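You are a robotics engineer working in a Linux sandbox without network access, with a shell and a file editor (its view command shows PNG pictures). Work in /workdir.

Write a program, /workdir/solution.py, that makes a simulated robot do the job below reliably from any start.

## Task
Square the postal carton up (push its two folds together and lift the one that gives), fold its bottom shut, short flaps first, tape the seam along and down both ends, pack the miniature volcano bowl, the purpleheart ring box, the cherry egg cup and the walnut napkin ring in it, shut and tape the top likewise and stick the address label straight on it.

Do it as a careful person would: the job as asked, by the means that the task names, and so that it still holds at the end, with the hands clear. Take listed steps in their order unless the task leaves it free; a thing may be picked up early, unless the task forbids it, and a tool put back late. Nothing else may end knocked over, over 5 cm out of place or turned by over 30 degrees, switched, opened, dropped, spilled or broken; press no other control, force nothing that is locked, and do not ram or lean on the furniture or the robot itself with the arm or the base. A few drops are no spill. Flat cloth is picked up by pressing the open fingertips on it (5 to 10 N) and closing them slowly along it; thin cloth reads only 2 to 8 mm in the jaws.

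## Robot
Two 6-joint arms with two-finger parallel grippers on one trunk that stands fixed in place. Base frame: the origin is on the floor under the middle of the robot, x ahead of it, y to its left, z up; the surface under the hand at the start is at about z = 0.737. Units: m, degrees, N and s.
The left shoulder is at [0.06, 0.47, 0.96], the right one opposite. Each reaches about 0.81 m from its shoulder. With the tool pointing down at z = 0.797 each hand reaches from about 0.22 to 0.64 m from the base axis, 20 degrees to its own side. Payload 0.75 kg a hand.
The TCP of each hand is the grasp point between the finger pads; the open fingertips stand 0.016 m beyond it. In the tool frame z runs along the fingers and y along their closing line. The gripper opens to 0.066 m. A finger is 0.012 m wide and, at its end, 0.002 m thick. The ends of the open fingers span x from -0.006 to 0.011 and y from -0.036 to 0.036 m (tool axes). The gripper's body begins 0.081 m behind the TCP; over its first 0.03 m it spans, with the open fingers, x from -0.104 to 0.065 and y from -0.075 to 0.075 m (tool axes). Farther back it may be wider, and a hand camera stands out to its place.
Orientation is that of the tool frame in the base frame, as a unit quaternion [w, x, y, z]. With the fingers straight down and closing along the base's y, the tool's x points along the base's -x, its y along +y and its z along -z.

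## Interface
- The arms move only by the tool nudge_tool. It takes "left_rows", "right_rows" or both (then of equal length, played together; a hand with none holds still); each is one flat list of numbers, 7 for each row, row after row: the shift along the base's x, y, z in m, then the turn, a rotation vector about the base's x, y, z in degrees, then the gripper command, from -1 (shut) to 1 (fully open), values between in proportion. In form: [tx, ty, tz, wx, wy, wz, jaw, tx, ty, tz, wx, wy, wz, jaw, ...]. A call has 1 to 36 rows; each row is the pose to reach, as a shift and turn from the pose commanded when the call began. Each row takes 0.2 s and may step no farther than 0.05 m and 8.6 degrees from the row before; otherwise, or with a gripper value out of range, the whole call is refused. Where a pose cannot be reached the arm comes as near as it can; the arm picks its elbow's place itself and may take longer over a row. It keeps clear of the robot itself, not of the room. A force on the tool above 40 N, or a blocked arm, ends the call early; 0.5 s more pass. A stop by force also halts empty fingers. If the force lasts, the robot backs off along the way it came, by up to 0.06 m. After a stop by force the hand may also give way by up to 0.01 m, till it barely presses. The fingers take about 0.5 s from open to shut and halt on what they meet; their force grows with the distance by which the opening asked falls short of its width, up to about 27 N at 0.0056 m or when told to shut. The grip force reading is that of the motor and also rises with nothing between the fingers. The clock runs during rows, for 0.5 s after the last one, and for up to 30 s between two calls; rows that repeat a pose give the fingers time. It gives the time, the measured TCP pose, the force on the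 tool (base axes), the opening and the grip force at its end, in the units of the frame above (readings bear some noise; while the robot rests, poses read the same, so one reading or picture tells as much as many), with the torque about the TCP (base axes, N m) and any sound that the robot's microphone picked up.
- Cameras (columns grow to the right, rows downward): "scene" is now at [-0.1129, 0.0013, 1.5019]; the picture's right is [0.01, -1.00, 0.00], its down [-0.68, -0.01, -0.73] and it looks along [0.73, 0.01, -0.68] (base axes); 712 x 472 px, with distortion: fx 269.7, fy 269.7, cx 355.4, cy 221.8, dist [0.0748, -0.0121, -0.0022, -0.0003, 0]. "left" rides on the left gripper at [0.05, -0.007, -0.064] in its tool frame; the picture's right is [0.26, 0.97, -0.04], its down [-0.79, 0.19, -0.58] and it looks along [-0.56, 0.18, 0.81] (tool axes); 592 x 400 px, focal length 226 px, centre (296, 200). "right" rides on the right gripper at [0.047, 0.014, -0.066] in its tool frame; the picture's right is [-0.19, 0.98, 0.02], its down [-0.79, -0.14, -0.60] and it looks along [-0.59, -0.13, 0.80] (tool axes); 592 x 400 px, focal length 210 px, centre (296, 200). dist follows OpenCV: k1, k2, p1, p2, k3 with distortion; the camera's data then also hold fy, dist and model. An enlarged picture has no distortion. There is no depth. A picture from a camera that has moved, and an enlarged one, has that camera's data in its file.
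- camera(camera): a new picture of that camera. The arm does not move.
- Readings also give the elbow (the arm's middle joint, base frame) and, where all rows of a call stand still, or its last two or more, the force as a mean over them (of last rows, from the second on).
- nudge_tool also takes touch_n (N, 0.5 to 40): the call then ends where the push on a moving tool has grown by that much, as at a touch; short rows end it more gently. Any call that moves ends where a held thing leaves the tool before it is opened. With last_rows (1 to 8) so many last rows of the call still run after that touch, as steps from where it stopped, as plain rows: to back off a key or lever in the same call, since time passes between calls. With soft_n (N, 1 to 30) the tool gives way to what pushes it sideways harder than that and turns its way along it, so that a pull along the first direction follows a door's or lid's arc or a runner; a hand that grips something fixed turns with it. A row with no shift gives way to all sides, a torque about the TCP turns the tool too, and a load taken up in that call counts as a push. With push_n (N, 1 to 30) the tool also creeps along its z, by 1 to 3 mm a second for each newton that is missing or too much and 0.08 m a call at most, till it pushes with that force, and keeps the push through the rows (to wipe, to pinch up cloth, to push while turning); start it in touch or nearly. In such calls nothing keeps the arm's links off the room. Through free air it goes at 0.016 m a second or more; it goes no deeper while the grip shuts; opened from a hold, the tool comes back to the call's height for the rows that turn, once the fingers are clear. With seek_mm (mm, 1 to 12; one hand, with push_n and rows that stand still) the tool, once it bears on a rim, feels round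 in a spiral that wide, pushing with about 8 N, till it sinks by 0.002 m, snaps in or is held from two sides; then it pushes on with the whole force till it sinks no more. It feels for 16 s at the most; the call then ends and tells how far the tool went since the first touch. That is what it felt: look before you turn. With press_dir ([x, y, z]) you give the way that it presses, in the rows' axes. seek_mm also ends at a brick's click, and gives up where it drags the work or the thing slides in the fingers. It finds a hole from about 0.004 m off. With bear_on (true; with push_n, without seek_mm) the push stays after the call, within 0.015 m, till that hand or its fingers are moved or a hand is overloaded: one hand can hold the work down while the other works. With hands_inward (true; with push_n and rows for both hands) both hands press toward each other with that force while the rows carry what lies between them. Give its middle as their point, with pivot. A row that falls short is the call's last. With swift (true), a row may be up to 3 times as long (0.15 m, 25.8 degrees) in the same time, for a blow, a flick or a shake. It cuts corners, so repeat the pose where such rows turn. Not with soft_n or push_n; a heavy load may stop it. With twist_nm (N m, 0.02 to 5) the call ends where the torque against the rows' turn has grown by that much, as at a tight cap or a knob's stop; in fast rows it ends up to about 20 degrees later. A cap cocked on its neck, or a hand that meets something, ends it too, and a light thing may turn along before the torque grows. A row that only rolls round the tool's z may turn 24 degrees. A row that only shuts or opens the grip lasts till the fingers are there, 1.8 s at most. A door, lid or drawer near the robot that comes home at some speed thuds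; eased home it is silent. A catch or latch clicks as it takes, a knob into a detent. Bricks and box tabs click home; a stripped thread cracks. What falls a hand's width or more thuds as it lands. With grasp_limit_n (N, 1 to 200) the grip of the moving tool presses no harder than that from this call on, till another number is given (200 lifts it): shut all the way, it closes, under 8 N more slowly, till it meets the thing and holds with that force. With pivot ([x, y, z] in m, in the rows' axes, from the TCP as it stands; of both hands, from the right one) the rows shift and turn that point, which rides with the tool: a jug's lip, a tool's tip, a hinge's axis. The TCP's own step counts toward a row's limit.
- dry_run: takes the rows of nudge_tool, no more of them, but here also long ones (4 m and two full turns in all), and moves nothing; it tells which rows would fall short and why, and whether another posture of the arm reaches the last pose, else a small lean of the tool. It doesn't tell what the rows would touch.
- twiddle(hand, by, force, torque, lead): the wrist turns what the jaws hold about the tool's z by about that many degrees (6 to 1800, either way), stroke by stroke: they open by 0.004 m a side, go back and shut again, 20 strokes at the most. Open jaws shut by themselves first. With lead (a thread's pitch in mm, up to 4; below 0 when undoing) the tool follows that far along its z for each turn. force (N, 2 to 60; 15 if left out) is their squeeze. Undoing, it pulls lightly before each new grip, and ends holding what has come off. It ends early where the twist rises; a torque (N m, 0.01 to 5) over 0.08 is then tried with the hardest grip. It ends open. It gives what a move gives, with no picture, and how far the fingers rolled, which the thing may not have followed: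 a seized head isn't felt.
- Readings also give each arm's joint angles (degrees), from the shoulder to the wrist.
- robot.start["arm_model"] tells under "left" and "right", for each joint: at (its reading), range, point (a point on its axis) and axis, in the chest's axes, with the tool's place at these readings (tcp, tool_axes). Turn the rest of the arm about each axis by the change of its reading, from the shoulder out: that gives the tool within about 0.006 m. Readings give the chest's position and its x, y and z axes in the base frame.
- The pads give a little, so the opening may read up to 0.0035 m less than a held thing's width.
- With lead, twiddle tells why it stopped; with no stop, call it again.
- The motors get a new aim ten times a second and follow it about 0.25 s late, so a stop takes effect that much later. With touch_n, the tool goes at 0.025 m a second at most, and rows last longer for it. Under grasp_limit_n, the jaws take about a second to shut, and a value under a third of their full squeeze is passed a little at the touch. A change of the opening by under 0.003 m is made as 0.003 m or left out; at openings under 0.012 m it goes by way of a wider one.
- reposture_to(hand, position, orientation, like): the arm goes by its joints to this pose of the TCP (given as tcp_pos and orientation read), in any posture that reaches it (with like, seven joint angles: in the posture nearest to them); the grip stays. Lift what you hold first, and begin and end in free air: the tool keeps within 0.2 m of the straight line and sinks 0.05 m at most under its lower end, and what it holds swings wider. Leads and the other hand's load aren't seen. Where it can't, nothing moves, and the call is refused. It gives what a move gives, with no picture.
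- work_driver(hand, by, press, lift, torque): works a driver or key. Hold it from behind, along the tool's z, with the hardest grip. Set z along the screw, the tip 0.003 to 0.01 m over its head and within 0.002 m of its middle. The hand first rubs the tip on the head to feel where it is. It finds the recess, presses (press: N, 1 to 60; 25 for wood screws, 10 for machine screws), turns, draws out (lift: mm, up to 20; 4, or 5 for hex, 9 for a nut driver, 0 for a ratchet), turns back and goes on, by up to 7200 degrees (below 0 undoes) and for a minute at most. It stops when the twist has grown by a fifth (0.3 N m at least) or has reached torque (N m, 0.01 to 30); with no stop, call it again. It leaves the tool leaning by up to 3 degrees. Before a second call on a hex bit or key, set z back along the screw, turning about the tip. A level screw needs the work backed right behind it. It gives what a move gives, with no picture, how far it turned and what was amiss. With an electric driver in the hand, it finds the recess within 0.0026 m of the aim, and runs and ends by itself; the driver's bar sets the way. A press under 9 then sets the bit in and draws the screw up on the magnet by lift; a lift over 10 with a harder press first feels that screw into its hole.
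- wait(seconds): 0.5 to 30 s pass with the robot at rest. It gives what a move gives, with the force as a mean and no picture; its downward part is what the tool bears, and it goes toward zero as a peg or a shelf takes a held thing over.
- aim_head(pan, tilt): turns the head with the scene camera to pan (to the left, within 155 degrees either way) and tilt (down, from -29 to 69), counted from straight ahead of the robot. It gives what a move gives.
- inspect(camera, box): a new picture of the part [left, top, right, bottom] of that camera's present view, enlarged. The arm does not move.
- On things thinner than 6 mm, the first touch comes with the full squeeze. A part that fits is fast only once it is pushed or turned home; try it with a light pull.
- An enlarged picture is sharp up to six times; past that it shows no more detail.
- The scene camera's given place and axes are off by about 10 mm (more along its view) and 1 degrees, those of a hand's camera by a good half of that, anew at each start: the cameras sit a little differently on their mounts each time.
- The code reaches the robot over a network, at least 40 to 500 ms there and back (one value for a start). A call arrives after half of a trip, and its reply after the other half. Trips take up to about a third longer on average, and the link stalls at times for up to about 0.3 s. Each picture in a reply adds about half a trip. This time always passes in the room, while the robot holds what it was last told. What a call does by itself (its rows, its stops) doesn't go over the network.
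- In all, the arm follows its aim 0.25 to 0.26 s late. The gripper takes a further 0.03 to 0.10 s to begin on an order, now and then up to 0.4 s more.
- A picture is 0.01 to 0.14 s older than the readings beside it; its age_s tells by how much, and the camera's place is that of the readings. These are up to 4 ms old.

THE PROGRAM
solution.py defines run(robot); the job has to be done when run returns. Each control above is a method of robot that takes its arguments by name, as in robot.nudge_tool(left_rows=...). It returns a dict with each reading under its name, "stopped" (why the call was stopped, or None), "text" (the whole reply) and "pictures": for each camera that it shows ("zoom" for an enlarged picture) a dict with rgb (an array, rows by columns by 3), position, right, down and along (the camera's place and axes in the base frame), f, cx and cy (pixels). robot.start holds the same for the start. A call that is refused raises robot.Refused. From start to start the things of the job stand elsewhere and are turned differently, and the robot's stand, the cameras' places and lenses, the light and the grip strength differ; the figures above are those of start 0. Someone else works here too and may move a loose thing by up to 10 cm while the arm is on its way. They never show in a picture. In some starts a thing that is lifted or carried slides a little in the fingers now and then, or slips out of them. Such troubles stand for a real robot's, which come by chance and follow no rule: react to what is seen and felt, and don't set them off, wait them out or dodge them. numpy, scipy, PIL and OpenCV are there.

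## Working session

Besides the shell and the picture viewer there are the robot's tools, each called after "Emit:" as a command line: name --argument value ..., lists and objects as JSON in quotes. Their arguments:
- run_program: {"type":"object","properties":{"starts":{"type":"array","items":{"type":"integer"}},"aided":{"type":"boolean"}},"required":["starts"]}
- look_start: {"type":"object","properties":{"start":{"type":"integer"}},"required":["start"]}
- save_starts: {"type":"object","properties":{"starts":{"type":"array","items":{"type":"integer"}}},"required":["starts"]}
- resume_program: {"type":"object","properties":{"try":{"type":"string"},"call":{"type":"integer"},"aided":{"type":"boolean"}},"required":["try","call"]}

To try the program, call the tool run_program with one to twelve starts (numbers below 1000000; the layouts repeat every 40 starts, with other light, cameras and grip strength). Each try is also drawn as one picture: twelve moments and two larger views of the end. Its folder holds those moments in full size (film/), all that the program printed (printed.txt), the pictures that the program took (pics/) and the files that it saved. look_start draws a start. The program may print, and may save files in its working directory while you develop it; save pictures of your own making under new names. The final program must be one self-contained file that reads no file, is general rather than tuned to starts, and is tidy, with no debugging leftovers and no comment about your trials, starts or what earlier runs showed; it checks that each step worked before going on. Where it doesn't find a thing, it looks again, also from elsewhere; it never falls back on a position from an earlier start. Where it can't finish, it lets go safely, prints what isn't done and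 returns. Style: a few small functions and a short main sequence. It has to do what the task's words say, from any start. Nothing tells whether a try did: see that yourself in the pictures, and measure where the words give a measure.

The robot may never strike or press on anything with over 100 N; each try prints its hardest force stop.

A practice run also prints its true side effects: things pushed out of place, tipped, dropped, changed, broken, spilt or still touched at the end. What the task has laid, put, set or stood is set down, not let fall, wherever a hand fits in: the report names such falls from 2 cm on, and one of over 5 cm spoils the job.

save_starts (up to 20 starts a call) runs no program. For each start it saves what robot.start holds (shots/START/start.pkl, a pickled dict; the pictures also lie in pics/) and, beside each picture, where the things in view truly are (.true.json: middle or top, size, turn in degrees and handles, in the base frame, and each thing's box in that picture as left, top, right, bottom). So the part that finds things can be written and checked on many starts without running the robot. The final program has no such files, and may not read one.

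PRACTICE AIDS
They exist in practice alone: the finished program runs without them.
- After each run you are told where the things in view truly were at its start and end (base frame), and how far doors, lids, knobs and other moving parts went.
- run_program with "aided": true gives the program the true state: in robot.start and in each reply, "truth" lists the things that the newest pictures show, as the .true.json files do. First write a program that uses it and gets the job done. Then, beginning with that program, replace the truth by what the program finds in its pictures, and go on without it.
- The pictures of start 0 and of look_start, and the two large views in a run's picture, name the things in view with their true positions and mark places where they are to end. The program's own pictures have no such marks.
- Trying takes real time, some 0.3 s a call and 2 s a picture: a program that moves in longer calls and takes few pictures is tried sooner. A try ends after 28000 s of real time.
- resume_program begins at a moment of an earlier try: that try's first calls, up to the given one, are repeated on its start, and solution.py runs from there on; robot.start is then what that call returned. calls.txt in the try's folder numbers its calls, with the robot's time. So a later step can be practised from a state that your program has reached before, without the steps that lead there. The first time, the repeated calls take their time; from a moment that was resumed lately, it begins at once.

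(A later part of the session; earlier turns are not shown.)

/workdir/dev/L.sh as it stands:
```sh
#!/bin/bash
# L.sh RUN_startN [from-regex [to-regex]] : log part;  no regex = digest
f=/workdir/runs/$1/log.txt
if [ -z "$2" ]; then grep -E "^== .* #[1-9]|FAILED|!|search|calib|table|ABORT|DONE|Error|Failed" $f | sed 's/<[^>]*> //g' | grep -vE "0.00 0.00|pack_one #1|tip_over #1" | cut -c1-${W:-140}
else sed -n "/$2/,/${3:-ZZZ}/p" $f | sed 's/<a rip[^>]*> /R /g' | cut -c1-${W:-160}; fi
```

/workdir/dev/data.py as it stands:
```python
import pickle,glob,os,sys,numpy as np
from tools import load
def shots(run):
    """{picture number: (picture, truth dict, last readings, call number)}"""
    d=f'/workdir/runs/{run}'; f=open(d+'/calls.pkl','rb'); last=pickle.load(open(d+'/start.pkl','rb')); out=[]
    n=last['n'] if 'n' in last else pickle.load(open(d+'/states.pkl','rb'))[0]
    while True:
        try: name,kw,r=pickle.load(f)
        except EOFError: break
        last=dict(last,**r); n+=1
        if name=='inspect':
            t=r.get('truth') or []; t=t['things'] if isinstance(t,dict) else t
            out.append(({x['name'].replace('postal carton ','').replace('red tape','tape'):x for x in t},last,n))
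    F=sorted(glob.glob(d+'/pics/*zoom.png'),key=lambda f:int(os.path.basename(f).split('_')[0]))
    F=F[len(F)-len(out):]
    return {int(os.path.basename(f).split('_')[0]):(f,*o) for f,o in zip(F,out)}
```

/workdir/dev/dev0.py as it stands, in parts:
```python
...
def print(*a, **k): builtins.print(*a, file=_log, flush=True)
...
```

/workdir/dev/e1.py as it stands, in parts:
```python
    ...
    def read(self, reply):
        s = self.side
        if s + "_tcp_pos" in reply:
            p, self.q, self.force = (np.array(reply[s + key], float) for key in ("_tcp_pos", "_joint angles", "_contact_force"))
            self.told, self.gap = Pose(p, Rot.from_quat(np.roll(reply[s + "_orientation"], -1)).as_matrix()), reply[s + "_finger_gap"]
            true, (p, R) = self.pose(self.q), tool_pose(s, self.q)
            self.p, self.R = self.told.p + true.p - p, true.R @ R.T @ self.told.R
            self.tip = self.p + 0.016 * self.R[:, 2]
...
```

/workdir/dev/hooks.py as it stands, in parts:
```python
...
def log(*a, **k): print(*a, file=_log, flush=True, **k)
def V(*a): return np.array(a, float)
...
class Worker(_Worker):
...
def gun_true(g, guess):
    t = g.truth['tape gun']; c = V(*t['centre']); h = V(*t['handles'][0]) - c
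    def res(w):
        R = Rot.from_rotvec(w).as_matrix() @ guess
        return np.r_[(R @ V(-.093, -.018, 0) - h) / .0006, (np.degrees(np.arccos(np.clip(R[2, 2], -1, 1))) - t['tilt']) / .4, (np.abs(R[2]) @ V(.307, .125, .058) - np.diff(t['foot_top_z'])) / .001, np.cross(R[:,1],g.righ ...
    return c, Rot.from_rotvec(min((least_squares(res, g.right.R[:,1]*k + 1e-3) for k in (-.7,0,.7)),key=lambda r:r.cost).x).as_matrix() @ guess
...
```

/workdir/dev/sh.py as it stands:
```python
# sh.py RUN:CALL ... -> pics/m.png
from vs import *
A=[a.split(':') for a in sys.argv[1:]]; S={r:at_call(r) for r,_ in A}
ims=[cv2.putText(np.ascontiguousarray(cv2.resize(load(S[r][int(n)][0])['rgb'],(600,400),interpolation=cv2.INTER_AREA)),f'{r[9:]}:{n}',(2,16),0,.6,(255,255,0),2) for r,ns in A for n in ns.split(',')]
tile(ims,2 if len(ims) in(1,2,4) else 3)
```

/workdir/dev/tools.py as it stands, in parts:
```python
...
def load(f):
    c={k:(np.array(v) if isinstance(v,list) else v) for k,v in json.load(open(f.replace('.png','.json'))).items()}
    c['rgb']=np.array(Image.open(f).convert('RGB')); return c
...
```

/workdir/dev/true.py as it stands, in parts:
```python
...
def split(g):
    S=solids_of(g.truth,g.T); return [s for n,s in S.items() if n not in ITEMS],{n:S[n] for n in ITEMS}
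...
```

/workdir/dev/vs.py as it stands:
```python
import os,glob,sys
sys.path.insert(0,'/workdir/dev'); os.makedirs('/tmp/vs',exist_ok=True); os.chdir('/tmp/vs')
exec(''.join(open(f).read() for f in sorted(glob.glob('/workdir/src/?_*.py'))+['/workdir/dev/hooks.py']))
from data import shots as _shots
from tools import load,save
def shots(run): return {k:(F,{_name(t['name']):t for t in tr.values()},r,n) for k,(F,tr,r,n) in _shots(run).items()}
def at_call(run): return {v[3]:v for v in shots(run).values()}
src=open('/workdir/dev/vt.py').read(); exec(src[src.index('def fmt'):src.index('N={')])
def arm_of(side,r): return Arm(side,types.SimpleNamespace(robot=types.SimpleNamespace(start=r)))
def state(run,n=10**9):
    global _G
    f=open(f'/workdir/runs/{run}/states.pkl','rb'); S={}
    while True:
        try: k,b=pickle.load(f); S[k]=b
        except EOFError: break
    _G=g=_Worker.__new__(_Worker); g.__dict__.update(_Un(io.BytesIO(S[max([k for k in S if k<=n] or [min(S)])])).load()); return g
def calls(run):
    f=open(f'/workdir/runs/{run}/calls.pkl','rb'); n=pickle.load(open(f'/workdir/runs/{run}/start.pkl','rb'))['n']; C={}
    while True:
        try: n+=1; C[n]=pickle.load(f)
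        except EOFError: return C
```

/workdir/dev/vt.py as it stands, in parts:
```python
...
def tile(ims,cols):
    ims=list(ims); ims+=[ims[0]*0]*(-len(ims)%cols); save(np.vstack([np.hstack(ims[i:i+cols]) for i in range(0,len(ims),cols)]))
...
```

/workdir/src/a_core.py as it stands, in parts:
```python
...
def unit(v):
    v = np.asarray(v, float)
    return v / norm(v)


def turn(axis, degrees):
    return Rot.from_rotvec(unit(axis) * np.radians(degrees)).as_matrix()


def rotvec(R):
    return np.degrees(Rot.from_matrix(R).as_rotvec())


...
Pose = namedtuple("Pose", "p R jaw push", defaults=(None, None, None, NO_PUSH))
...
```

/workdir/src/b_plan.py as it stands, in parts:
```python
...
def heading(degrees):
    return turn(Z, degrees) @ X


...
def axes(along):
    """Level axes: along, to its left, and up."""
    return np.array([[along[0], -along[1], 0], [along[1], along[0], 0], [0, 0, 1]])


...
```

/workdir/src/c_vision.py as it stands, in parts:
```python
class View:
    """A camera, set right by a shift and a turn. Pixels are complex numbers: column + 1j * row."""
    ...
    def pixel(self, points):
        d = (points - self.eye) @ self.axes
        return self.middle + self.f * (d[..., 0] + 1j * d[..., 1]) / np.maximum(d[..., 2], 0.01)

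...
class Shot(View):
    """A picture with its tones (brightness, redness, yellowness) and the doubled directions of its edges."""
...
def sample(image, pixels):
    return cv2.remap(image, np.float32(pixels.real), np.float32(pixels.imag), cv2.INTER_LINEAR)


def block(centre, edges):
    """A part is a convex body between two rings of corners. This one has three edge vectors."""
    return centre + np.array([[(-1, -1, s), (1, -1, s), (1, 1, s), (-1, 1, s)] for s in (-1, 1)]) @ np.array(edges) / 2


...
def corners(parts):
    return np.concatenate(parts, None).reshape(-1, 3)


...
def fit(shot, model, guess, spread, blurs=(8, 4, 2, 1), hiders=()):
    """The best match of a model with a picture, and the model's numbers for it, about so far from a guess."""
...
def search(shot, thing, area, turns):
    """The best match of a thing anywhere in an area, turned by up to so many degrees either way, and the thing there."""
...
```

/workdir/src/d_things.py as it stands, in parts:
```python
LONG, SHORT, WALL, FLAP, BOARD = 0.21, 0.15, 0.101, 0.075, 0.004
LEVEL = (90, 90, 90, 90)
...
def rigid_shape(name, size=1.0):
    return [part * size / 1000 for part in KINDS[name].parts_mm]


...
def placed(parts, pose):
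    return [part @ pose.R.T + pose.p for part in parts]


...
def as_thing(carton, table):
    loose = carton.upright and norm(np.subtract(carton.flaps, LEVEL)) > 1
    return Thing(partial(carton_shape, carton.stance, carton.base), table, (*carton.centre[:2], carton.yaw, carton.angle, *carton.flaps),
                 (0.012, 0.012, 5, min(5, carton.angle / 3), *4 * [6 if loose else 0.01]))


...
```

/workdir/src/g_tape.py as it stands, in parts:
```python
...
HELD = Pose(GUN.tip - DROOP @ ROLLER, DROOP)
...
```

```bash
cd /workdir; cat dev/t13.py dev/lat.py; python3 - <<'EOF'
import re,glob,numpy as np
for f in sorted(glob.glob('/workdir/runs/08[37]_*/log.txt')):
    B=np.array(re.findall(r' e (-?\d+) (-?\d+) (-?\d+) box (-?\d+) (-?\d+) (-?\d+) TRUE',open(f).read()),float)
    if len(B): d=B[:,1]-B[:,4]; b=B[:,4]-np.median(B[:,4]); print(f.split('/')[3],len(B),'rel lat err med %.0f p5 %.0f p95 %.0f'%(np.median(d),*np.percentile(d,(5,95))),'| box dev >4:',(abs(b)>4).sum(),'>10:',(abs(b)>10).sum(), '| along med',np.median(B[:,0]-B[:,3]))
EOF
```

```text
# t13.py "[variants]" RUNS : gun tracker with spreads in gun frame (shift, handle-axis, droop, in-plane), first-sight spreads
from vs import *
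import multiprocessing as mp
from t12 import episodes
def gun_of(arm,held,e):
    G=arm.R@held.R; R=Rot.from_rotvec(G@np.radians(e[3:])).as_matrix()
    return Pose(arm.p+e[:3]+R@arm.R@held.p,R@G)
def job(a):
    run,ep,VAR=a; S=at_call(run); g=state(run,ep[0]); out=[]; shots_={n:Shot(load(S[n][0]),g.head.error) for n in ep}; TR={}
    L=open(f'/workdir/runs/{run}/log.txt').read(); gauge=np.r_[np.median(np.array(re.findall(r'carton .* \| e (-?\d+) (-?\d+)',L),float),0),float(re.search(r'table e (.*)',L)[1])]/1000
    for n in ep:
        F,g.truth,r,_=S[n]; g.right.read(r)
        Fl=[v['centre'] for k,v in g.truth.items() if k.endswith('flap') and k.split()[0] in('front','back') and v['centre'][2]>g.carton.lid[2]-.02]
        if len(Fl)==2 and n!=ep[0]: g.carton=g.carton._replace(centre=np.r_[np.mean(Fl,0)[:2]+gauge[:2],g.carton.centre[2]])
        true=None
        if 'tape gun' in g.truth: c,G=gun_true(g,g.right.R@HELD.R); true=c+G@(ROLLER-.029*Z)+gauge
        TR[n]=true,g.carton._replace(flaps=LEVEL)
    for var in VAR:
        held,err,res,arm=HELD,np.zeros(6),[],g.right
        for i,n in enumerate(ep):
            arm.read(S[n][2]); shot=shots_[n]; true,box=TR[n]; H=[corners(as_thing(box,g.table).parts)]; model=lambda *e: placed(rigid_shape('tape gun'),gun_of(arm,held,np.array(e)))
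            if i==0:
                m,e=fit(shot,model,err,(*3*[.003],*var[4:7]),(16,8,4,2,1)); gun=gun_of(arm,held,e); held=Pose((gun.p-arm.p)@arm.R,arm.R.T@gun.R)
            else:
                m,err=best_of(fit(shot,model,gs,(*3*[var[0]],*var[1:4]),hiders=H) for gs in ([err*np.r_[var[7],var[7],var[7],var[7],1,var[7]],np.zeros(6)][:var[8]])); gun=gun_of(arm,held,err)
            if true is not None:
                B=axes(-box.seam); P=(true-box.lid)@B; res.append(np.r_[0 if i==0 else 1 if P[0]<-.112 and P[2]<0 else 3 if P[0]>.112 else 2,(gun.p+gun.R@ROLLER-true)@B*1000,m])
        out.append(np.array(res))
    return out
if __name__=='__main__':
    E=[(r,e) for r in sys.argv[2:] for e in episodes(r)]; VAR=eval(sys.argv[1]); R=mp.Pool(2).map(job,[(r,e,VAR) for r,e in E]); pickle.dump((E,VAR,R),open('/tmp/t13.pkl','wb'))
    for k,var in enumerate(VAR):
        A=np.vstack([r[k] for r in R]); print(var)
        for ph in range(4): a=A[A[:,0]==ph][:,1:4]; print('  ',ph,len(a),'mean',fmt(a.mean(0),1),'sd',fmt(a.std(0),1),'max',fmt(np.abs(a).max(0),0))
# lat.py RUNS : per taping episode: (seen - true) lateral by phase, true lateral, snaps
import re,sys,numpy as np
for r in sys.argv[1:]:
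    E=[]
    for l in open(f'/workdir/runs/{r}/log.txt'):
        if ' held ' in l: E.append([]); continue
        m=re.search(r'^(.*?) +(\d+) ([\d.]+) e (.*?) box (.*?) TRUE (.*?) miss (.*) lag (.*) fix (.*)',l)
        if m:
            e,b,T,M=[np.array(m[k].split(),float) for k in(4,5,6,7)]
            E[-1].append((0 if T[0]<-112 and T[2]<0 else 3 if T[0]>112 else 1 if T[0]<-20 else 2,M[1]-T[1],T[1],e[1],b[1],'snap' in m[1],int(m[2])))
    for A in map(np.array,E):
        if len(A): print(r[9:],int(A[0,6]),*(f"| {np.median(a[:,1]):+.0f} (g{np.median(a[:,3]):+.0f} b{np.median(a[:,4]):+.0f}): "+' '.join(f"{'S'*int(v[5])}{v[2]:.0f}" for v in a) for a in (A[A[:,0]==p] for p in range(4)) if len(a)))
083_start0 25 rel lat err med 1 p5 -6 p95 3 | box dev >4: 0 >10: 0 | along med -2.0
083_start1 49 rel lat err med 1 p5 0 p95 4 | box dev >4: 0 >10: 0 | along med 0.0
083_start14 53 rel lat err med 2 p5 -1 p95 6 | box dev >4: 1 >10: 0 | along med -2.0
083_start2 79 rel lat err med 2 p5 -7 p95 4 | box dev >4: 0 >10: 0 | along med -2.0
083_start23 48 rel lat err med 2 p5 -3 p95 5 | box dev >4: 0 >10: 0 | along med -3.0
083_start28 26 rel lat err med 3 p5 -8 p95 5 | box dev >4: 0 >10: 0 | along med -3.0
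083_start5 90 rel lat err med 3 p5 -3 p95 9 | box dev >4: 7 >10: 4 | along med -1.0
087_start10 110 rel lat err med 1 p5 -2 p95 6 | box dev >4: 0 >10: 0 | along med 2.0
087_start13 57 rel lat err med 2 p5 -3 p95 4 | box dev >4: 0 >10: 0 | along med -1.0
087_start15 57 rel lat err med 6 p5 -81 p95 8 | box dev >4: 0 >10: 0 | along med -2.0
087_start25 71 rel lat err med 2 p5 -0 p95 4 | box dev >4: 0 >10: 0 | along med 0.0
087_start26 25 rel lat err med 2 p5 -2 p95 4 | box dev >4: 0 >10: 0 | along med 0.0
087_start28 151 rel lat err med 5 p5 0 p95 30 | box dev >4: 14 >10: 11 | along med 0.0
087_start4 164 rel lat err med 3 p5 1 p95 6 | box dev >4: 0 >10: 0 | along med -2.0
087_start6 132 rel lat err med 2 p5 -1 p95 21 | box dev >4: 28 >10: 28 | along med 0.0
087_start7 150 rel lat err med 4 p5 1 p95 7 | box dev >4: 0 >10: 0 | along med 0.0
087_start8 159 rel lat err med 3 p5 0 p95 22 | box dev >4: 18 >10: 18 | along med 0.0
```

```bash
cd /workdir/dev; cat > t14.py <<'EOF'
# t14.py RUNS : box tracker variants during taping
from vs import *
import multiprocessing as mp
def eps(run):
    E=[]; last=None; new=False
    for l in open(f'/workdir/runs/{run}/log.txt'):
        if ' held ' in l and ' rot ' in l: new=True
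        m=re.search(r' carton [\d.]+ (-?\d+) (-?\d+) (-?\d+) (-?\d+)',l)
        if m: last=V(*m.groups())
        m=re.search(r'(\d+) [\d.]+ e (\S+) (\S+) (\S+) box (\S+) (\S+) (\S+) TRUE (\S+) (\S+) (\S+)',l)
        if m:
            if new: E.append((run,last,[])); new=False
            E[-1][2].append(V(*m.groups()))
    return E
def plain(angle): 
    end=turn(Z,-angle+0)@X
    return [block(0*Z,((LONG+2*BOARD)*X,-(SHORT+2*BOARD)*end,Z))]
def shape(box,table,var):
    t=as_thing(box,table); P=t.shape(*t.place[3:])
    if var==0: return list(P),[]
    top=box.lid[2]-table
    strip=block((top-.002)*Z,np.diag((LONG+.02,.02,.006)))
    if var==1: return list(P),[strip]
    if var==2: return list(P)+[block((top+.0006)*Z,np.diag((LONG,.048,.0004)))],[]
    W=P[::3].copy()
    if var==3:
        c=corners(W); end=unit((W[1].reshape(-1,3)[1]-W[1].reshape(-1,3)[0])); end=end*np.sign(end[1])
        return [block(top/2*Z-.001*Z,((LONG+2*BOARD)*X,(SHORT+2*BOARD)*end,(top-.002)*Z))],[]
def job(a):
    run,first,rows=a; S=at_call(run); g=state(run,int(rows[0][0])); out=[]; rows=rows[::2] if len(rows)>30 else rows
    L=open(f'/workdir/runs/{run}/log.txt').read(); gauge=np.r_[np.median(np.array(re.findall(r'carton .* \| e (-?\d+) (-?\d+)',L),float),0),float(re.search(r'table e (.*)',L)[1])]/1000
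    box=g.carton._replace(centre=np.r_[first[:2]/1000,g.carton.centre[2]],yaw=first[2],angle=first[3],flaps=LEVEL); D=[]
    for r in rows:
        F,g.truth,x,_=S[int(r[0])]; g.right.read(x); c,G=gun_true(g,g.right.R@HELD.R)
        lid=np.mean([v['centre'] for k,v in g.truth.items() if k.endswith('flap') and k.split()[0] in('front','back') and v['centre'][2]>g.carton.lid[2]-.02],0)
        yaw=(g.truth['postal carton']['yaw']+90)%180-90 if 'postal carton' in g.truth else np.nan
        D.append((Shot(load(F),g.head.error),placed(rigid_shape('tape gun'),Pose(c-G@(.029*Z)+gauge,G)),lid,yaw,r))
    for var,blurs in VAR:
        P,H=shape(box,g.table,var); place=np.r_[box.centre[:2],box.yaw]; res=[]
        model=lambda x,y,yaw,P=P: placed(P,Pose((x,y,g.table),turn(Z,yaw)))
        for shot,gun,lid,yaw,r in D:
            m,place=fit(shot,model,place,(.004,.004,2),blurs,hiders=[*gun,*model(*place,H)]); e=(np.r_[place[:2],0]-lid)@axes(-heading(place[2]))*1000
            res.append((e[0],e[1],place[2]-yaw,r[2]-e[1],m,r[7]))
        out.append(np.array(res))
    return out
VAR=eval(sys.argv[1])
if __name__=='__main__':
    E=[e for r in sys.argv[2:] for e in eps(r)]; R=mp.Pool(2).map(job,E)
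    for e,r in zip(E,R): print(e[0][9:],int(e[2][0][0]),*(f"| {np.median(a[:,3]):4.1f} sd {a[:,1].std():3.1f} n>4 {(abs(a[:,1]-np.median(a[:8,1]))>4).sum():2} y {np.nanmean(a[:,2]):4.1f} m{np.median(a[:,4]):.2f}" for a in r))
EOF
time OMP_NUM_THREADS=1 python3 t14.py "[(0,(8,4,2,1)),(1,(8,4,2,1)),(2,(8,4,2,1)),(3,(8,4,2,1))]" 087_start6 087_start8 087_start28 083_start5 087_start15 087_start7 2>&1 | tail -30
```

```text
6 249 |  2.2 sd 0.3 n>4  0 y  1.5 m0.33 |  2.0 sd 0.5 n>4  0 y  1.5 m0.34 | 10.2 sd 7.2 n>4  8 y  5.4 m0.22 |  2.3 sd 0.6 n>4  0 y  1.0 m0.34
6 329 |  0.4 sd 0.2 n>4  0 y  0.8 m0.32 | -0.1 sd 0.3 n>4  0 y  0.6 m0.35 | 15.0 sd 3.0 n>4  1 y  8.4 m0.23 |  1.3 sd 0.3 n>4  0 y  0.6 m0.33
6 483 |  2.4 sd 7.3 n>4 11 y  2.1 m0.26 |  1.1 sd 0.3 n>4  0 y  0.8 m0.30 |  3.7 sd 6.9 n>4 26 y  3.5 m0.43 |  1.4 sd 0.4 n>4  0 y  0.4 m0.33
8 235 |  2.4 sd 0.3 n>4  0 y  0.2 m0.29 |  2.2 sd 0.3 n>4  0 y  0.3 m0.32 |  2.2 sd 0.3 n>4  0 y  0.2 m0.30 |  2.9 sd 0.7 n>4  0 y -0.1 m0.29
8 554 |  2.8 sd 0.1 n>4  0 y  0.5 m0.30 |  2.4 sd 0.1 n>4  0 y  0.4 m0.32 |  3.5 sd 1.7 n>4  1 y  1.5 m0.23 |  2.9 sd 0.2 n>4  0 y  0.6 m0.34
8 691 |  1.6 sd 0.4 n>4  0 y  1.1 m0.26 |  1.2 sd 0.2 n>4  0 y  1.0 m0.30 | 14.6 sd 2.6 n>4  3 y  7.3 m0.19 |  2.5 sd 0.3 n>4  0 y  0.6 m0.32
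8 846 |  4.5 sd 9.8 n>4  7 y  0.7 m0.28 |  3.5 sd 0.6 n>4  0 y  0.4 m0.31 |  3.1 sd 0.3 n>4  0 y  0.1 m0.34 |  3.8 sd 0.9 n>4  0 y  0.3 m0.32
28 218 |  4.6 sd 0.3 n>4  0 y -0.2 m0.33 |  4.8 sd 0.5 n>4  0 y -0.2 m0.33 | 16.5 sd 5.2 n>4 18 y  5.3 m0.21 |  5.3 sd 0.2 n>4  0 y -0.6 m0.31
28 368 |  4.6 sd 11.7 n>4 12 y -1.8 m0.12 |  5.5 sd 2.3 n>4  5 y -2.8 m0.08 |  5.1 sd 1.6 n>4  3 y -1.3 m0.25 |  5.4 sd 1.4 n>4  1 y -1.0 m0.14
28 537 |  2.9 sd 0.6 n>4  0 y -0.2 m0.28 |  2.9 sd 0.7 n>4  0 y -0.1 m0.34 |  2.6 sd 0.3 n>4  0 y -0.4 m0.40 |  3.1 sd 0.5 n>4  0 y -0.5 m0.35
28 818 |  5.7 sd 0.1 n>4  0 y -0.2 m0.32 |  5.4 sd 0.1 n>4  0 y -0.3 m0.35 |  6.5 sd 2.9 n>4  1 y  0.6 m0.27 |  5.7 sd 0.2 n>4  0 y -0.2 m0.36
28 920 |  4.5 sd 0.6 n>4  0 y  0.9 m0.28 |  4.1 sd 0.6 n>4  0 y  0.9 m0.31 | 19.3 sd 1.8 n>4  1 y  8.8 m0.22 |  4.7 sd 0.2 n>4  0 y  0.0 m0.32
5 302 |  1.9 sd 0.2 n>4  0 y -0.0 m0.28 |  2.0 sd 0.3 n>4  0 y  0.0 m0.28 |  1.9 sd 0.3 n>4  0 y -0.0 m0.23 |  1.8 sd 0.4 n>4  0 y -0.4 m0.28
5 622 |  4.3 sd 0.3 n>4  0 y -0.1 m0.29 |  4.0 sd 0.2 n>4  0 y -0.2 m0.28 |  4.2 sd 0.8 n>4  0 y  0.1 m0.22 |  4.4 sd 0.3 n>4  0 y -0.1 m0.34
5 702 |  4.1 sd 4.2 n>4  7 y  4.8 m0.09 |  2.6 sd 0.3 n>4  0 y -0.5 m0.14 |  2.7 sd 0.5 n>4  0 y -0.4 m0.22 |  3.2 sd 1.8 n>4  1 y -1.2 m0.22
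5 788 |  1.2 sd 0.2 n>4  0 y  0.0 m0.25 |  1.3 sd 0.3 n>4  0 y -0.0 m0.29 |  1.6 sd 0.2 n>4  0 y  0.1 m0.31 |  1.9 sd 0.4 n>4  0 y  0.2 m0.33
15 278 |  5.2 sd 0.5 n>4  0 y  0.3 m0.36 |  4.9 sd 0.6 n>4  0 y  0.3 m0.43 |  5.3 sd 0.6 n>4  0 y  0.3 m0.39 |  5.5 sd 1.0 n>4  0 y -0.1 m0.48
15 387 |  5.7 sd 0.6 n>4  0 y -0.2 m0.30 |  5.6 sd 0.5 n>4  0 y -0.1 m0.38 |  5.9 sd 0.4 n>4  0 y -0.2 m0.40 |  6.5 sd 0.4 n>4  0 y -0.0 m0.40
7 229 |  4.2 sd 0.3 n>4  0 y  0.6 m0.28 |  4.2 sd 0.3 n>4  0 y  0.6 m0.29 |  4.3 sd 1.3 n>4  1 y  0.8 m0.27 |  4.9 sd 0.4 n>4  0 y  0.4 m0.32
7 535 |  4.2 sd 0.2 n>4  0 y  0.4 m0.30 |  3.7 sd 0.1 n>4  0 y  0.3 m0.33 |  6.2 sd 2.3 n>4  8 y  1.5 m0.21 |  4.5 sd 0.1 n>4  0 y  0.1 m0.37
7 685 |  2.2 sd 0.4 n>4  0 y  0.8 m0.28 |  1.7 sd 0.4 n>4  0 y  0.7 m0.31 | 15.7 sd 5.0 n>4 11 y  5.8 m0.20 |  2.6 sd 0.3 n>4  0 y  0.6 m0.34
7 771 |  4.0 sd 0.2 n>4  0 y  0.0 m0.30 |  3.3 sd 0.2 n>4  0 y -0.0 m0.32 |  4.9 sd 0.9 n>4  0 y  0.3 m0.22 |  4.7 sd 0.2 n>4  0 y  0.0 m0.35
real	1m46.695s
user	3m25.181s
sys	0m1.632s
```

```bash
cd /workdir; cat > dev/bias.py <<'EOF'
import re,glob,sys,numpy as np
ALL=[]
for f in sorted(sum((glob.glob(f'/workdir/runs/{r}*/log.txt') for r in sys.argv[1:]),[])):
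    for ep in open(f).read().split(' rot ')[1:]:
        B=np.array(re.findall(r' e (-?\d+) (-?\d+) (-?\d+) box (-?\d+) (-?\d+) (-?\d+) TRUE (-?\d+) (-?\d+) (-?\d+)',ep),float)
        if len(B)<5: continue
        B=B[abs(B[:,4]-B[0,4])<5]; d=B[:,:3]-B[:,3:6]; T=B[:,6:]
        ph=[(T[:,0]<-112)&(T[:,0]>-125)&(T[:,2]<0),(T[:,0]<-20)&(abs(T[:,2]-12)<3),(T[:,0]>=-20)&(abs(T[:,2]-12)<3)&(T[:,0]<110),(T[:,0]>127),(T[:,0]>112)&(T[:,0]<=127)&(T[:,2]<0)]
        M=[np.median(d[p],0) if p.any() else np.full(3,np.nan) for p in ph]; ALL.append(M)
        if ph[4].any(): print(f.split('/')[3],' '.join(f'{m[1]:3.0f}' for m in M),'| near true',' '.join(f'{v:.0f}' for v in T[ph[4],1][:12]),'| err',' '.join(f'{v:.0f}' for v in d[ph[4],1][:12]))
np.set_printoptions(precision=1,suppress=True); print(np.nanmedian(ALL,0).T); print(np.nanstd(ALL,0)[:,1])
EOF
python3 dev/bias.py 087 085
```

```text
085_start2   4   2   2   2  -3 | near true 26 15 13 8 6 4 3 | err -2 -3 -3 -3 -4 -3 -3
087_start13   2   2   0  -2  -2 | near true 5 4 5 | err -1 -2 -3
087_start13   5   2   2  -2  -3 | near true 7 18 6 6 2 | err -7 1 -5 -3 1
087_start15   5   6   7   0   0 | near true 15 -3 0 2 | err -3 1 -1 1
087_start25   2   3   4   1   0 | near true 4 9 -2 10 -2 -2 -1 | err -2 0 0 -1 0 2 2
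087_start26   3   4   3  -2   0 | near true 5 9 5 5 0 | err 1 0 0 -1 0
087_start28   4   4   2   0  -2 | near true -1 3 3 | err 0 -2 -2
087_start4   2   2   1  -1  -3 | near true 2 -1 2 | err -4 1 -3
087_start6   0   3   3   2  -2 | near true 3 6 4 | err -2 2 -2
087_start7   5   5   7   1   1 | near true 22 1 1 3 | err 1 1 -1 1
087_start8   4   2   2   0   0 | near true 2 7 -3 1 5 | err 2 1 0 -1 -3
[[-3.  -0.8  0.   0.8  1. ]
 [ 4.5  3.   3.   0.  -2. ]
 [ 2.   0.   0.   4.   5. ]]
[1.9 1.3 2.  8.8 1.4]
```

```bash
cd /workdir; W=140 dev/L.sh 087_start15 "== 4 tape #1" "== 6 spread_flaps #1" | sed -E 's/ box [-0-9 ]+ TRUE/ T/' | awk 'NR<22 || NR>36'
```

```text
== 4 tape #1 call 369 t 619 cpu 57
  370 tape gun 0.79 450 -385 -24 | e -4 -3 yaw -24
  373 tape gun 0.65 450 -385 -24 | e -4 -3 yaw -24
  380 0.69 held 166 24 120 rot -1 -8 3 e 5 10 3
  384 carton 0.40 406 -110 -18 92 98 100 97 89 | e -3 -3 yaw 162 tilt 90 a 87 bb90 bf90 bl95 br94
  387 0.66 e -1 10 -3 T -136 -5 30 miss 2 3 2 lag -2 -1 3 fix -1 -3 -1
  389 0.62 e -3 8 -2 T -139 -4 -52 miss -0 1 0 lag -3 2 4 fix -1 -3 -1
<rip>   392 0.60 e -2 9 -2 T -120 -6 -47 miss -0 0 -0 lag 5 -0 1 fix 2 -4 -1
<rip>   394 0.62 e -2 9 -3 T -119 2 -25 miss -0 9 -0 lag 6 -2 1 fix 7 -10 -1
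<snap>   397 0.60 e -2 12 -3 T -136 -13 -53 miss -0 -3 0 lag -2 1 3 fix 7 -7 -1
<rip>   400 0.63 e -0 11 -2 T -121 2 -45 miss -0 10 0 lag 3 -1 3 fix 9 -14 -1
<snap>   403 0.62 e -4 9 -2 T -136 -14 -52 miss -0 -9 0 lag -3 1 4 fix 9 -7 -1
  405 0.61 e -1 10 -2 T -138 -9 -56 miss -0 -2 -0 lag -4 -0 -1 fix 9 -6 -1
<rip>   408 0.61 e -3 11 -3 T -120 3 -44 miss -0 11 0 lag 3 -1 3 fix 11 -13 -1
<snap>   411 0.49 e -3 10 -2 T -133 -16 -54 miss 0 -8 0 lag -2 -1 2 fix 11 -7 -1
  413 0.57 e -2 11 -2 T -133 -11 -57 miss 0 -2 -0 lag -2 -1 -1 fix 11 -5 -1
<rip>   416 0.63 e -1 13 -3 T -119 1 -48 miss -0 10 -0 lag 2 0 0 fix 12 -12 -1
  419 0.41 e -3 8 -2 T -131 -13 -53 miss 0 -8 0 lag -2 -1 2 fix 12 -5 -1
  421 0.44 e -2 9 -1 T -133 -6 -56 miss 0 0 -0 lag -4 1 0 fix 12 -5 -1
  424 0.48 e 0 12 -2 T -119 0 -47 miss 0 9 -0 lag 3 -1 2 fix 14 -11 -1
<snap>   427 0.37 e -1 7 -2 T -133 -13 -54 miss 0 -8 -0 lag -3 -0 2 fix 14 -5 -1
  !! limit 458 right -99 sing 88 35 28 0 50 15 88 -76 ain:203/_run_code:88/tape:1354/roll:1334
  460 0.21 e 55 -150 -34 T -155 160 -15 miss 0 7 -0 lag 21 -18 -3 fix 14 55 0
  adopt 12 3 -1
  !! limit 462 right -99 sing 97 36 38 0 31 15 97 -77 run_code:88/tape:1354/roll:1333/aim:1324
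  ! 462 right hand out of reach, approached as far as the arm can: row 3 (row 3: the arm is stretched; short by 0.012 m and 3.0 degrees)
  464 FAILED a move was cut short @1354: 328 5 868 yaw -175 tilt 90 a 87 bb90 bf90 bl95 br94 | l 2 -2 -2 F 2 -2 16 g 53 | r 0 -2 -28 F 3 2 -
  !! limit 465 right -99 sing 99 37 49 0 20 15 105 -80 ule_as_main:203/_run_code:88/let_go:1488
  ! 465 right hand out of reach, approached as far as the arm can: row 1 (row 1: the arm is stretched; short by 0.008 m and 0.0 degrees)
  512 carton 0.38 316 -73 8 92 90 90 90 90 | e -2 -2 yaw -172 tilt 90 a 87 
  513 carton 0.38 316 -73 8 92 90 90 90 90 | e -2 -2 yaw -172 tilt 90 a 87 bb90 bl95
  covered 30 31 30 29 29 30 31 32 33 32 33 35
  covered 36 35 35 35 35 35 35 35 35 35 35 35
  !! centre box -84 52 8
  516 carton 0.38 316 -73 8 92 90 90 90 90 | e -2 -2 yaw -172 tilt 90 a 87 bb90 bf90 bl95 br94
  520 tipped: 429 -49 868 yaw 163 tilt 90 a 87 bb90 bf90 bl95 br94 | l 3 3 -0 F -8 6 3 g 53 | r 3 -2 -2 F -1 -2 2 g 53
  523 carton 0.45 401 -124 -17 92 90 90 90 90 | e -3 -2 yaw 163 tilt 90 a 87 bb90 bl95
  covered 18 17 19 18 20 22 22 23 20 20 18 16
== 5 tip_over #0 call 527 t 799 cpu 72
  tip 142 -18
  529 carton 0.45 401 -124 -17 92 90 90 90 90 | e -3 -3 yaw 163 tilt 90 a 87 bb90 bf90 bl95 br94
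  533 tipped: 396 -36 899 yaw 162 tilt 89 a 87 bb90 bf90 bl94 br94 | l 11 4 4 F -2 2 3 g 53 | r 7 -1 1 F 1 -1 2 g 53
  search carton 0.16 0.52
  538 carton 0.20 496 -245 -14 94 0 -0 -0 0 | e 126 -137 yaw 162 tilt 89 a 87 bb90 bl94
== 5 tip_over #1 call 538 t 818 cpu 78
  tip 142 -18
  539 FAILED a place is out of the left arm's reach @1150: 396 -36 899 yaw 162 tilt 89 a 87 bb90 bl94
  545 carton 0.20 496 -246 -14 94 0 -0 -0 0 | e 126 -138 yaw 162 tilt 89 a 87 bb90 bl94
== 5 tip_over #2 call 545 t 829 cpu 78
  tip 142 -18
  546 FAILED a place is out of the left arm's reach @1150: 396 -36 899 yaw 162 tilt 89 a 87 bb90 bl94
  552 carton 0.25 390 -120 -18 92 -14 -24 2 59 | e 21 -12 yaw 162 tilt 89 a 87 bb90 bl94
== 6 spread_flaps #0 call 552 t 835 cpu 80
  ! 554 stopped in row 4 (right hand): the force on the tool passed its limit at 58 N (the readings are from after the stop)
  557 FAILED a move was cut short @1166: 396 -39 868 yaw 167 tilt 90 a 88 bb90 bf90 bl94 br96 | l -0 0 0 F -3 4 -1 g 65 | r 0 0 0 F -0 -0 1 
  563 carton 0.34 369 -121 -14 91 38 0 52 3 | e -6 -8 yaw 166 tilt 90 a 88 bb90 bl94
== 6 spread_flaps #1 call 563 t 854 cpu 81
```

```bash
cd /workdir/dev; cat ov.py; python3 - <<'EOF'
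from vs import *
C=calls('087_start15'); print([(n,C[n][0][:3]) for n in range(533,553)])
EOF
OMP_NUM_THREADS=1 python3 sh.py 087_start15:529,535,538,552
```

```text
# ov.py RUN:CALL ... : overlay of the carton as believed at the next saved state
from vs import *
ims=[]
for a in sys.argv[1:]:
    r,ns=a.split(':'); S=at_call(r)
    for n in map(int,ns.split(',')):
        k=min(int(x) for x in re.findall(r'#\d call (\d+)',open(f'/workdir/runs/{r}/log.txt').read()) if int(x)>=n)
        g=state(r,k); sh=Shot(load(S[n][0]),g.head.error); im=np.ascontiguousarray(sh.rgb.copy()); P=g.things['carton'].parts
        a_,b,t=outline(P,sh,5,()); px=sh.pixel(corners(P))
        for p in px[a_]+t*(px[b]-px[a_]): cv2.circle(im,(round(p.real),round(p.imag)),1,(0,255,255),-1)
        ims.append(cv2.putText(np.ascontiguousarray(im[:,106:606]),f'{r[9:]}:{n}',(2,16),0,.6,(255,255,0),2))
tile(ims,3)
[(533, 'ins'), (534, 'nud'), (535, 'nud'), (536, 'ins'), (537, 'ins'), (538, 'ins'), (539, 'ins'), (540, 'nud'), (541, 'nud'), (542, 'nud'), (543, 'nud'), (544, 'nud'), (545, 'ins'), (546, 'ins'), (547, 'nud'), (548, 'nud'), (549, 'nud'), (550, 'nud'), (551, 'nud'), (552, 'ins')]Traceback (most recent call last):
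  File "/workdir/dev/sh.py", line 4, in <module>
    ims=[cv2.putText(np.ascontiguousarray(cv2.resize(load(S[r][int(n)][0])['rgb'],(600,400),interpolation=cv2.INTER_AREA)),f'{r[9:]}:{n}',(2,16),0,.6,(255,255,0),2) for r,ns in A for n in ns.split(',')]
                                                          ~~~~^^^^^^^^
KeyError: 535
```

View /workdir/pics/m.png

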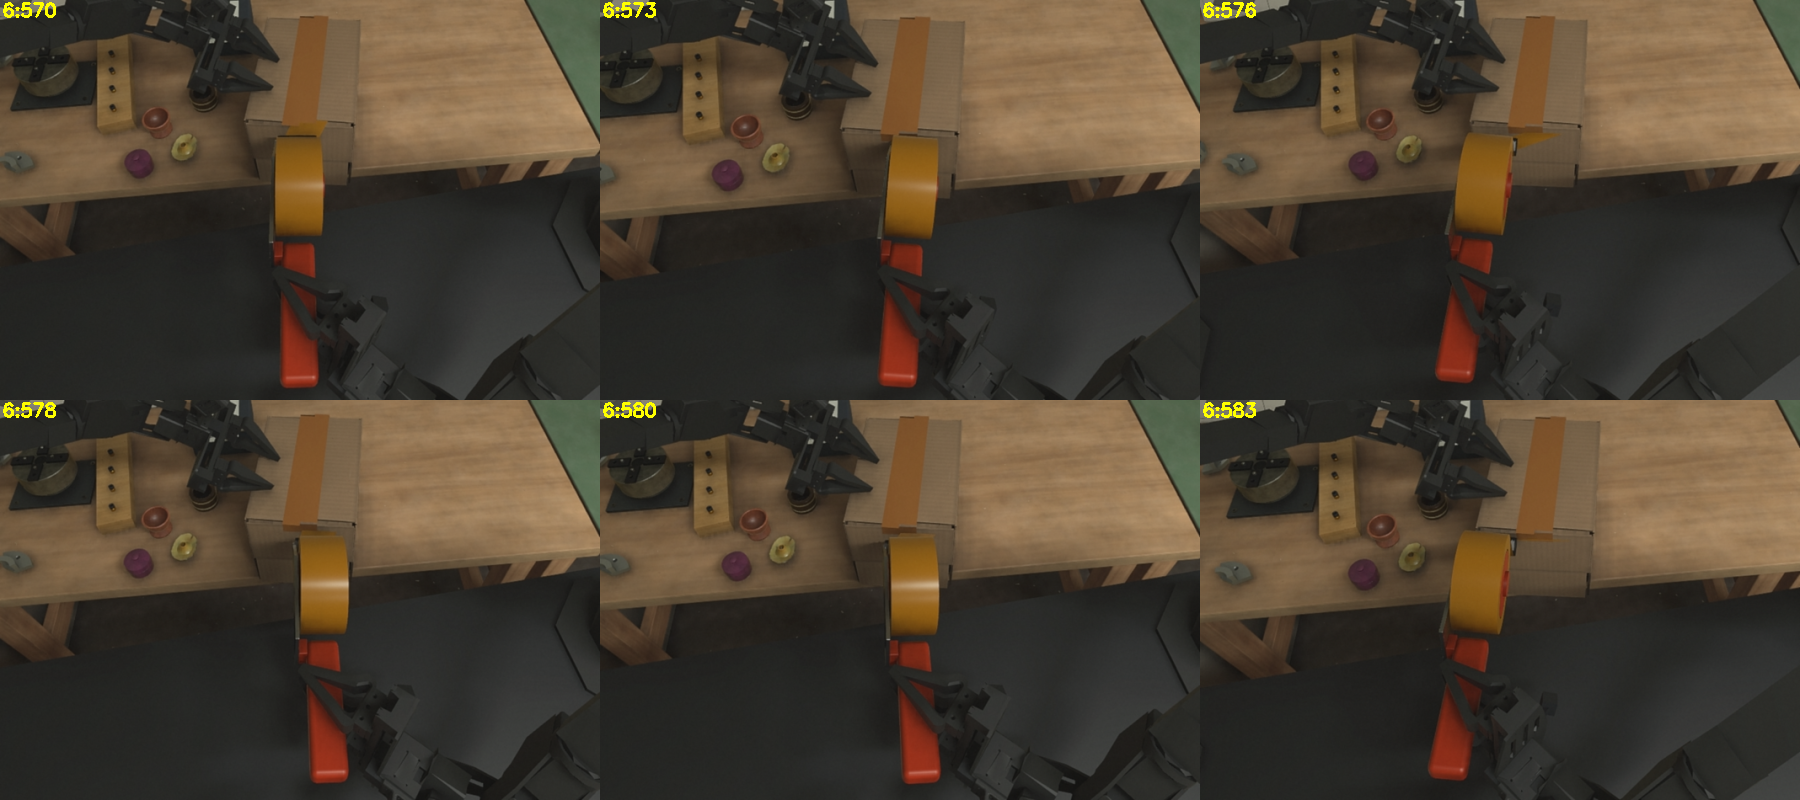

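```bash
cd /workdir/dev; OMP_NUM_THREADS=1 python3 sh.py 087_start15:529,536 && echo ok; cd ..; for f in runs/08[37]_*/log.txt; do echo -n "${f:5:11} "; sed -n '/== 5 tip_over #0/,/== 6/p' $f | grep -E " carton [0-9.]+ [0-9]+ " | awk '{printf "%s(%s,%s) ", $3, $14, $15}'; echo; done
```

```text
ok
083_start0/ 0.31(-0,-2) 0.28(31,16) 0.28(32,17) 0.28(?,yaw) 0.28(?,yaw) 0.28(?,yaw) 0.28(?,yaw) 
083_start1/ 0.38(-1,-1) 0.30(?,yaw) 0.28(-6,1) 0.43(?,yaw) 
083_start14 0.36(0,2) 0.33(?,yaw) 0.32(-1,6) 0.47(?,yaw) 
083_start15 
083_start2/ 0.32(-3,-5) 0.33(?,yaw) 0.32(?,yaw) 0.33(?,yaw) 0.32(?,yaw) 0.32(?,yaw) 0.32(?,yaw) 
083_start23 0.38(3,1) 0.32(?,yaw) 0.32(-1,2) 0.46(?,yaw) 
083_start28 0.38(-4,-3) 0.38(28,16) 0.38(?,yaw) 0.38(?,yaw) 0.36(?,yaw) 0.38(?,yaw) 0.38(?,yaw) 
083_start5/ 0.32(-3,-1) 0.28(?,yaw) 0.26(-5,2) 0.39(?,yaw) 
087_start10 
087_start13 0.44(-2,2) 0.35(?,yaw) 0.33(-5,5) 0.54(?,yaw) 
087_start15 0.45(-3,-3) 0.20(126,-137) 0.20(126,-138) 0.25(21,-12) 
087_start25 0.41(-1,2) 0.33(?,yaw) 0.32(-2,4) 0.50(?,yaw) 
087_start26 0.54(-0,-2) 0.40(-6,0) 0.39(-6,0) 0.51(?,yaw) 
087_start28 0.41(-4,-2) 0.35(?,yaw) 0.34(-5,0) 0.48(?,yaw) 
087_start4/ 0.42(-6,-1) 0.36(?,yaw) 0.35(-9,2) 0.49(?,yaw) 
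087_start6/ 
087_start7/ 0.35(1,-2) 0.35(?,yaw) 0.34(-0,-2) 0.43(?,yaw) 
087_start8/ 0.36(-6,-3) 0.29(?,yaw) 0.28(-10,-1) 0.39(?,yaw) 
```

View /workdir/pics/m.png

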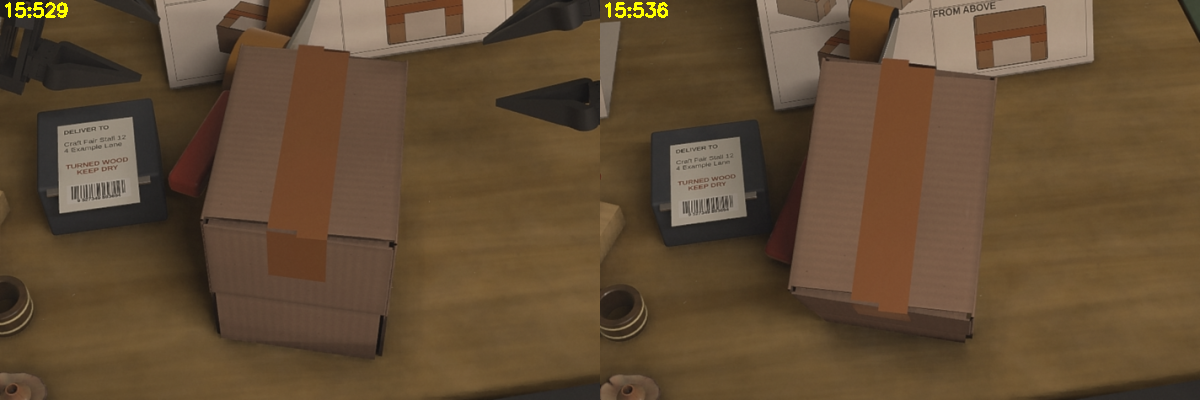

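```bash
cd /workdir/dev; cat > far.py <<'EOF'
# far.py RUNS : rectified far wall from the hand camera pictures
from vs import *
ims=[]
for run in sys.argv[1:]:
    C=calls(run); S=at_call(run); L=open(f'/workdir/runs/{run}/log.txt').read()
    for n in C:
        if C[n][0]=='inspect' and C[n][1]['camera']=='right':
            m=[m for m in re.finditer(r'(\d+) carton [\d.]+ (-?\d+) (-?\d+) (-?\d+)',L) if int(m[1])<n][-1]
            if n-int(m[1])>5: continue
            g=state(run,n); g.right.read(C[n-2][2]); pic=load(S[n][0]); v=View(pic,np.zeros(6)); arm=g.right; R=arm.R@arm.told.R.T
            sh=Shot(pic,np.r_[arm.p+R@(v.eye-arm.told.p)-v.eye,np.radians(rotvec(R))]); box=g.carton._replace(centre=V(int(m[2])/1000,int(m[3])/1000,g.carton.centre[2]),yaw=int(m[4]))
            u,w=np.meshgrid(np.arange(-.09,.09,.0007),np.arange(.02,-.11,-.0007)); P=box.lid+.109*box.seam+u[...,None]*box.left+w[...,None]*Z
            im=np.ascontiguousarray(np.uint8(255*(sample(sh.rgb,sh.pixel(P))/255.)**.7))
            for h in range(0,101,20): y=int((20+h)/.7); cv2.line(im,(0,y),(14,y),(0,255,255))
            ims.append(cv2.putText(im,f'{run[9:]}:{n}',(20,14),0,.5,(255,255,0)))
tile(ims,5)
EOF
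OMP_NUM_THREADS=1 python3 far.py 087_start{4,7,8,13,15,25,26,28}
```

```text
(no output)
```

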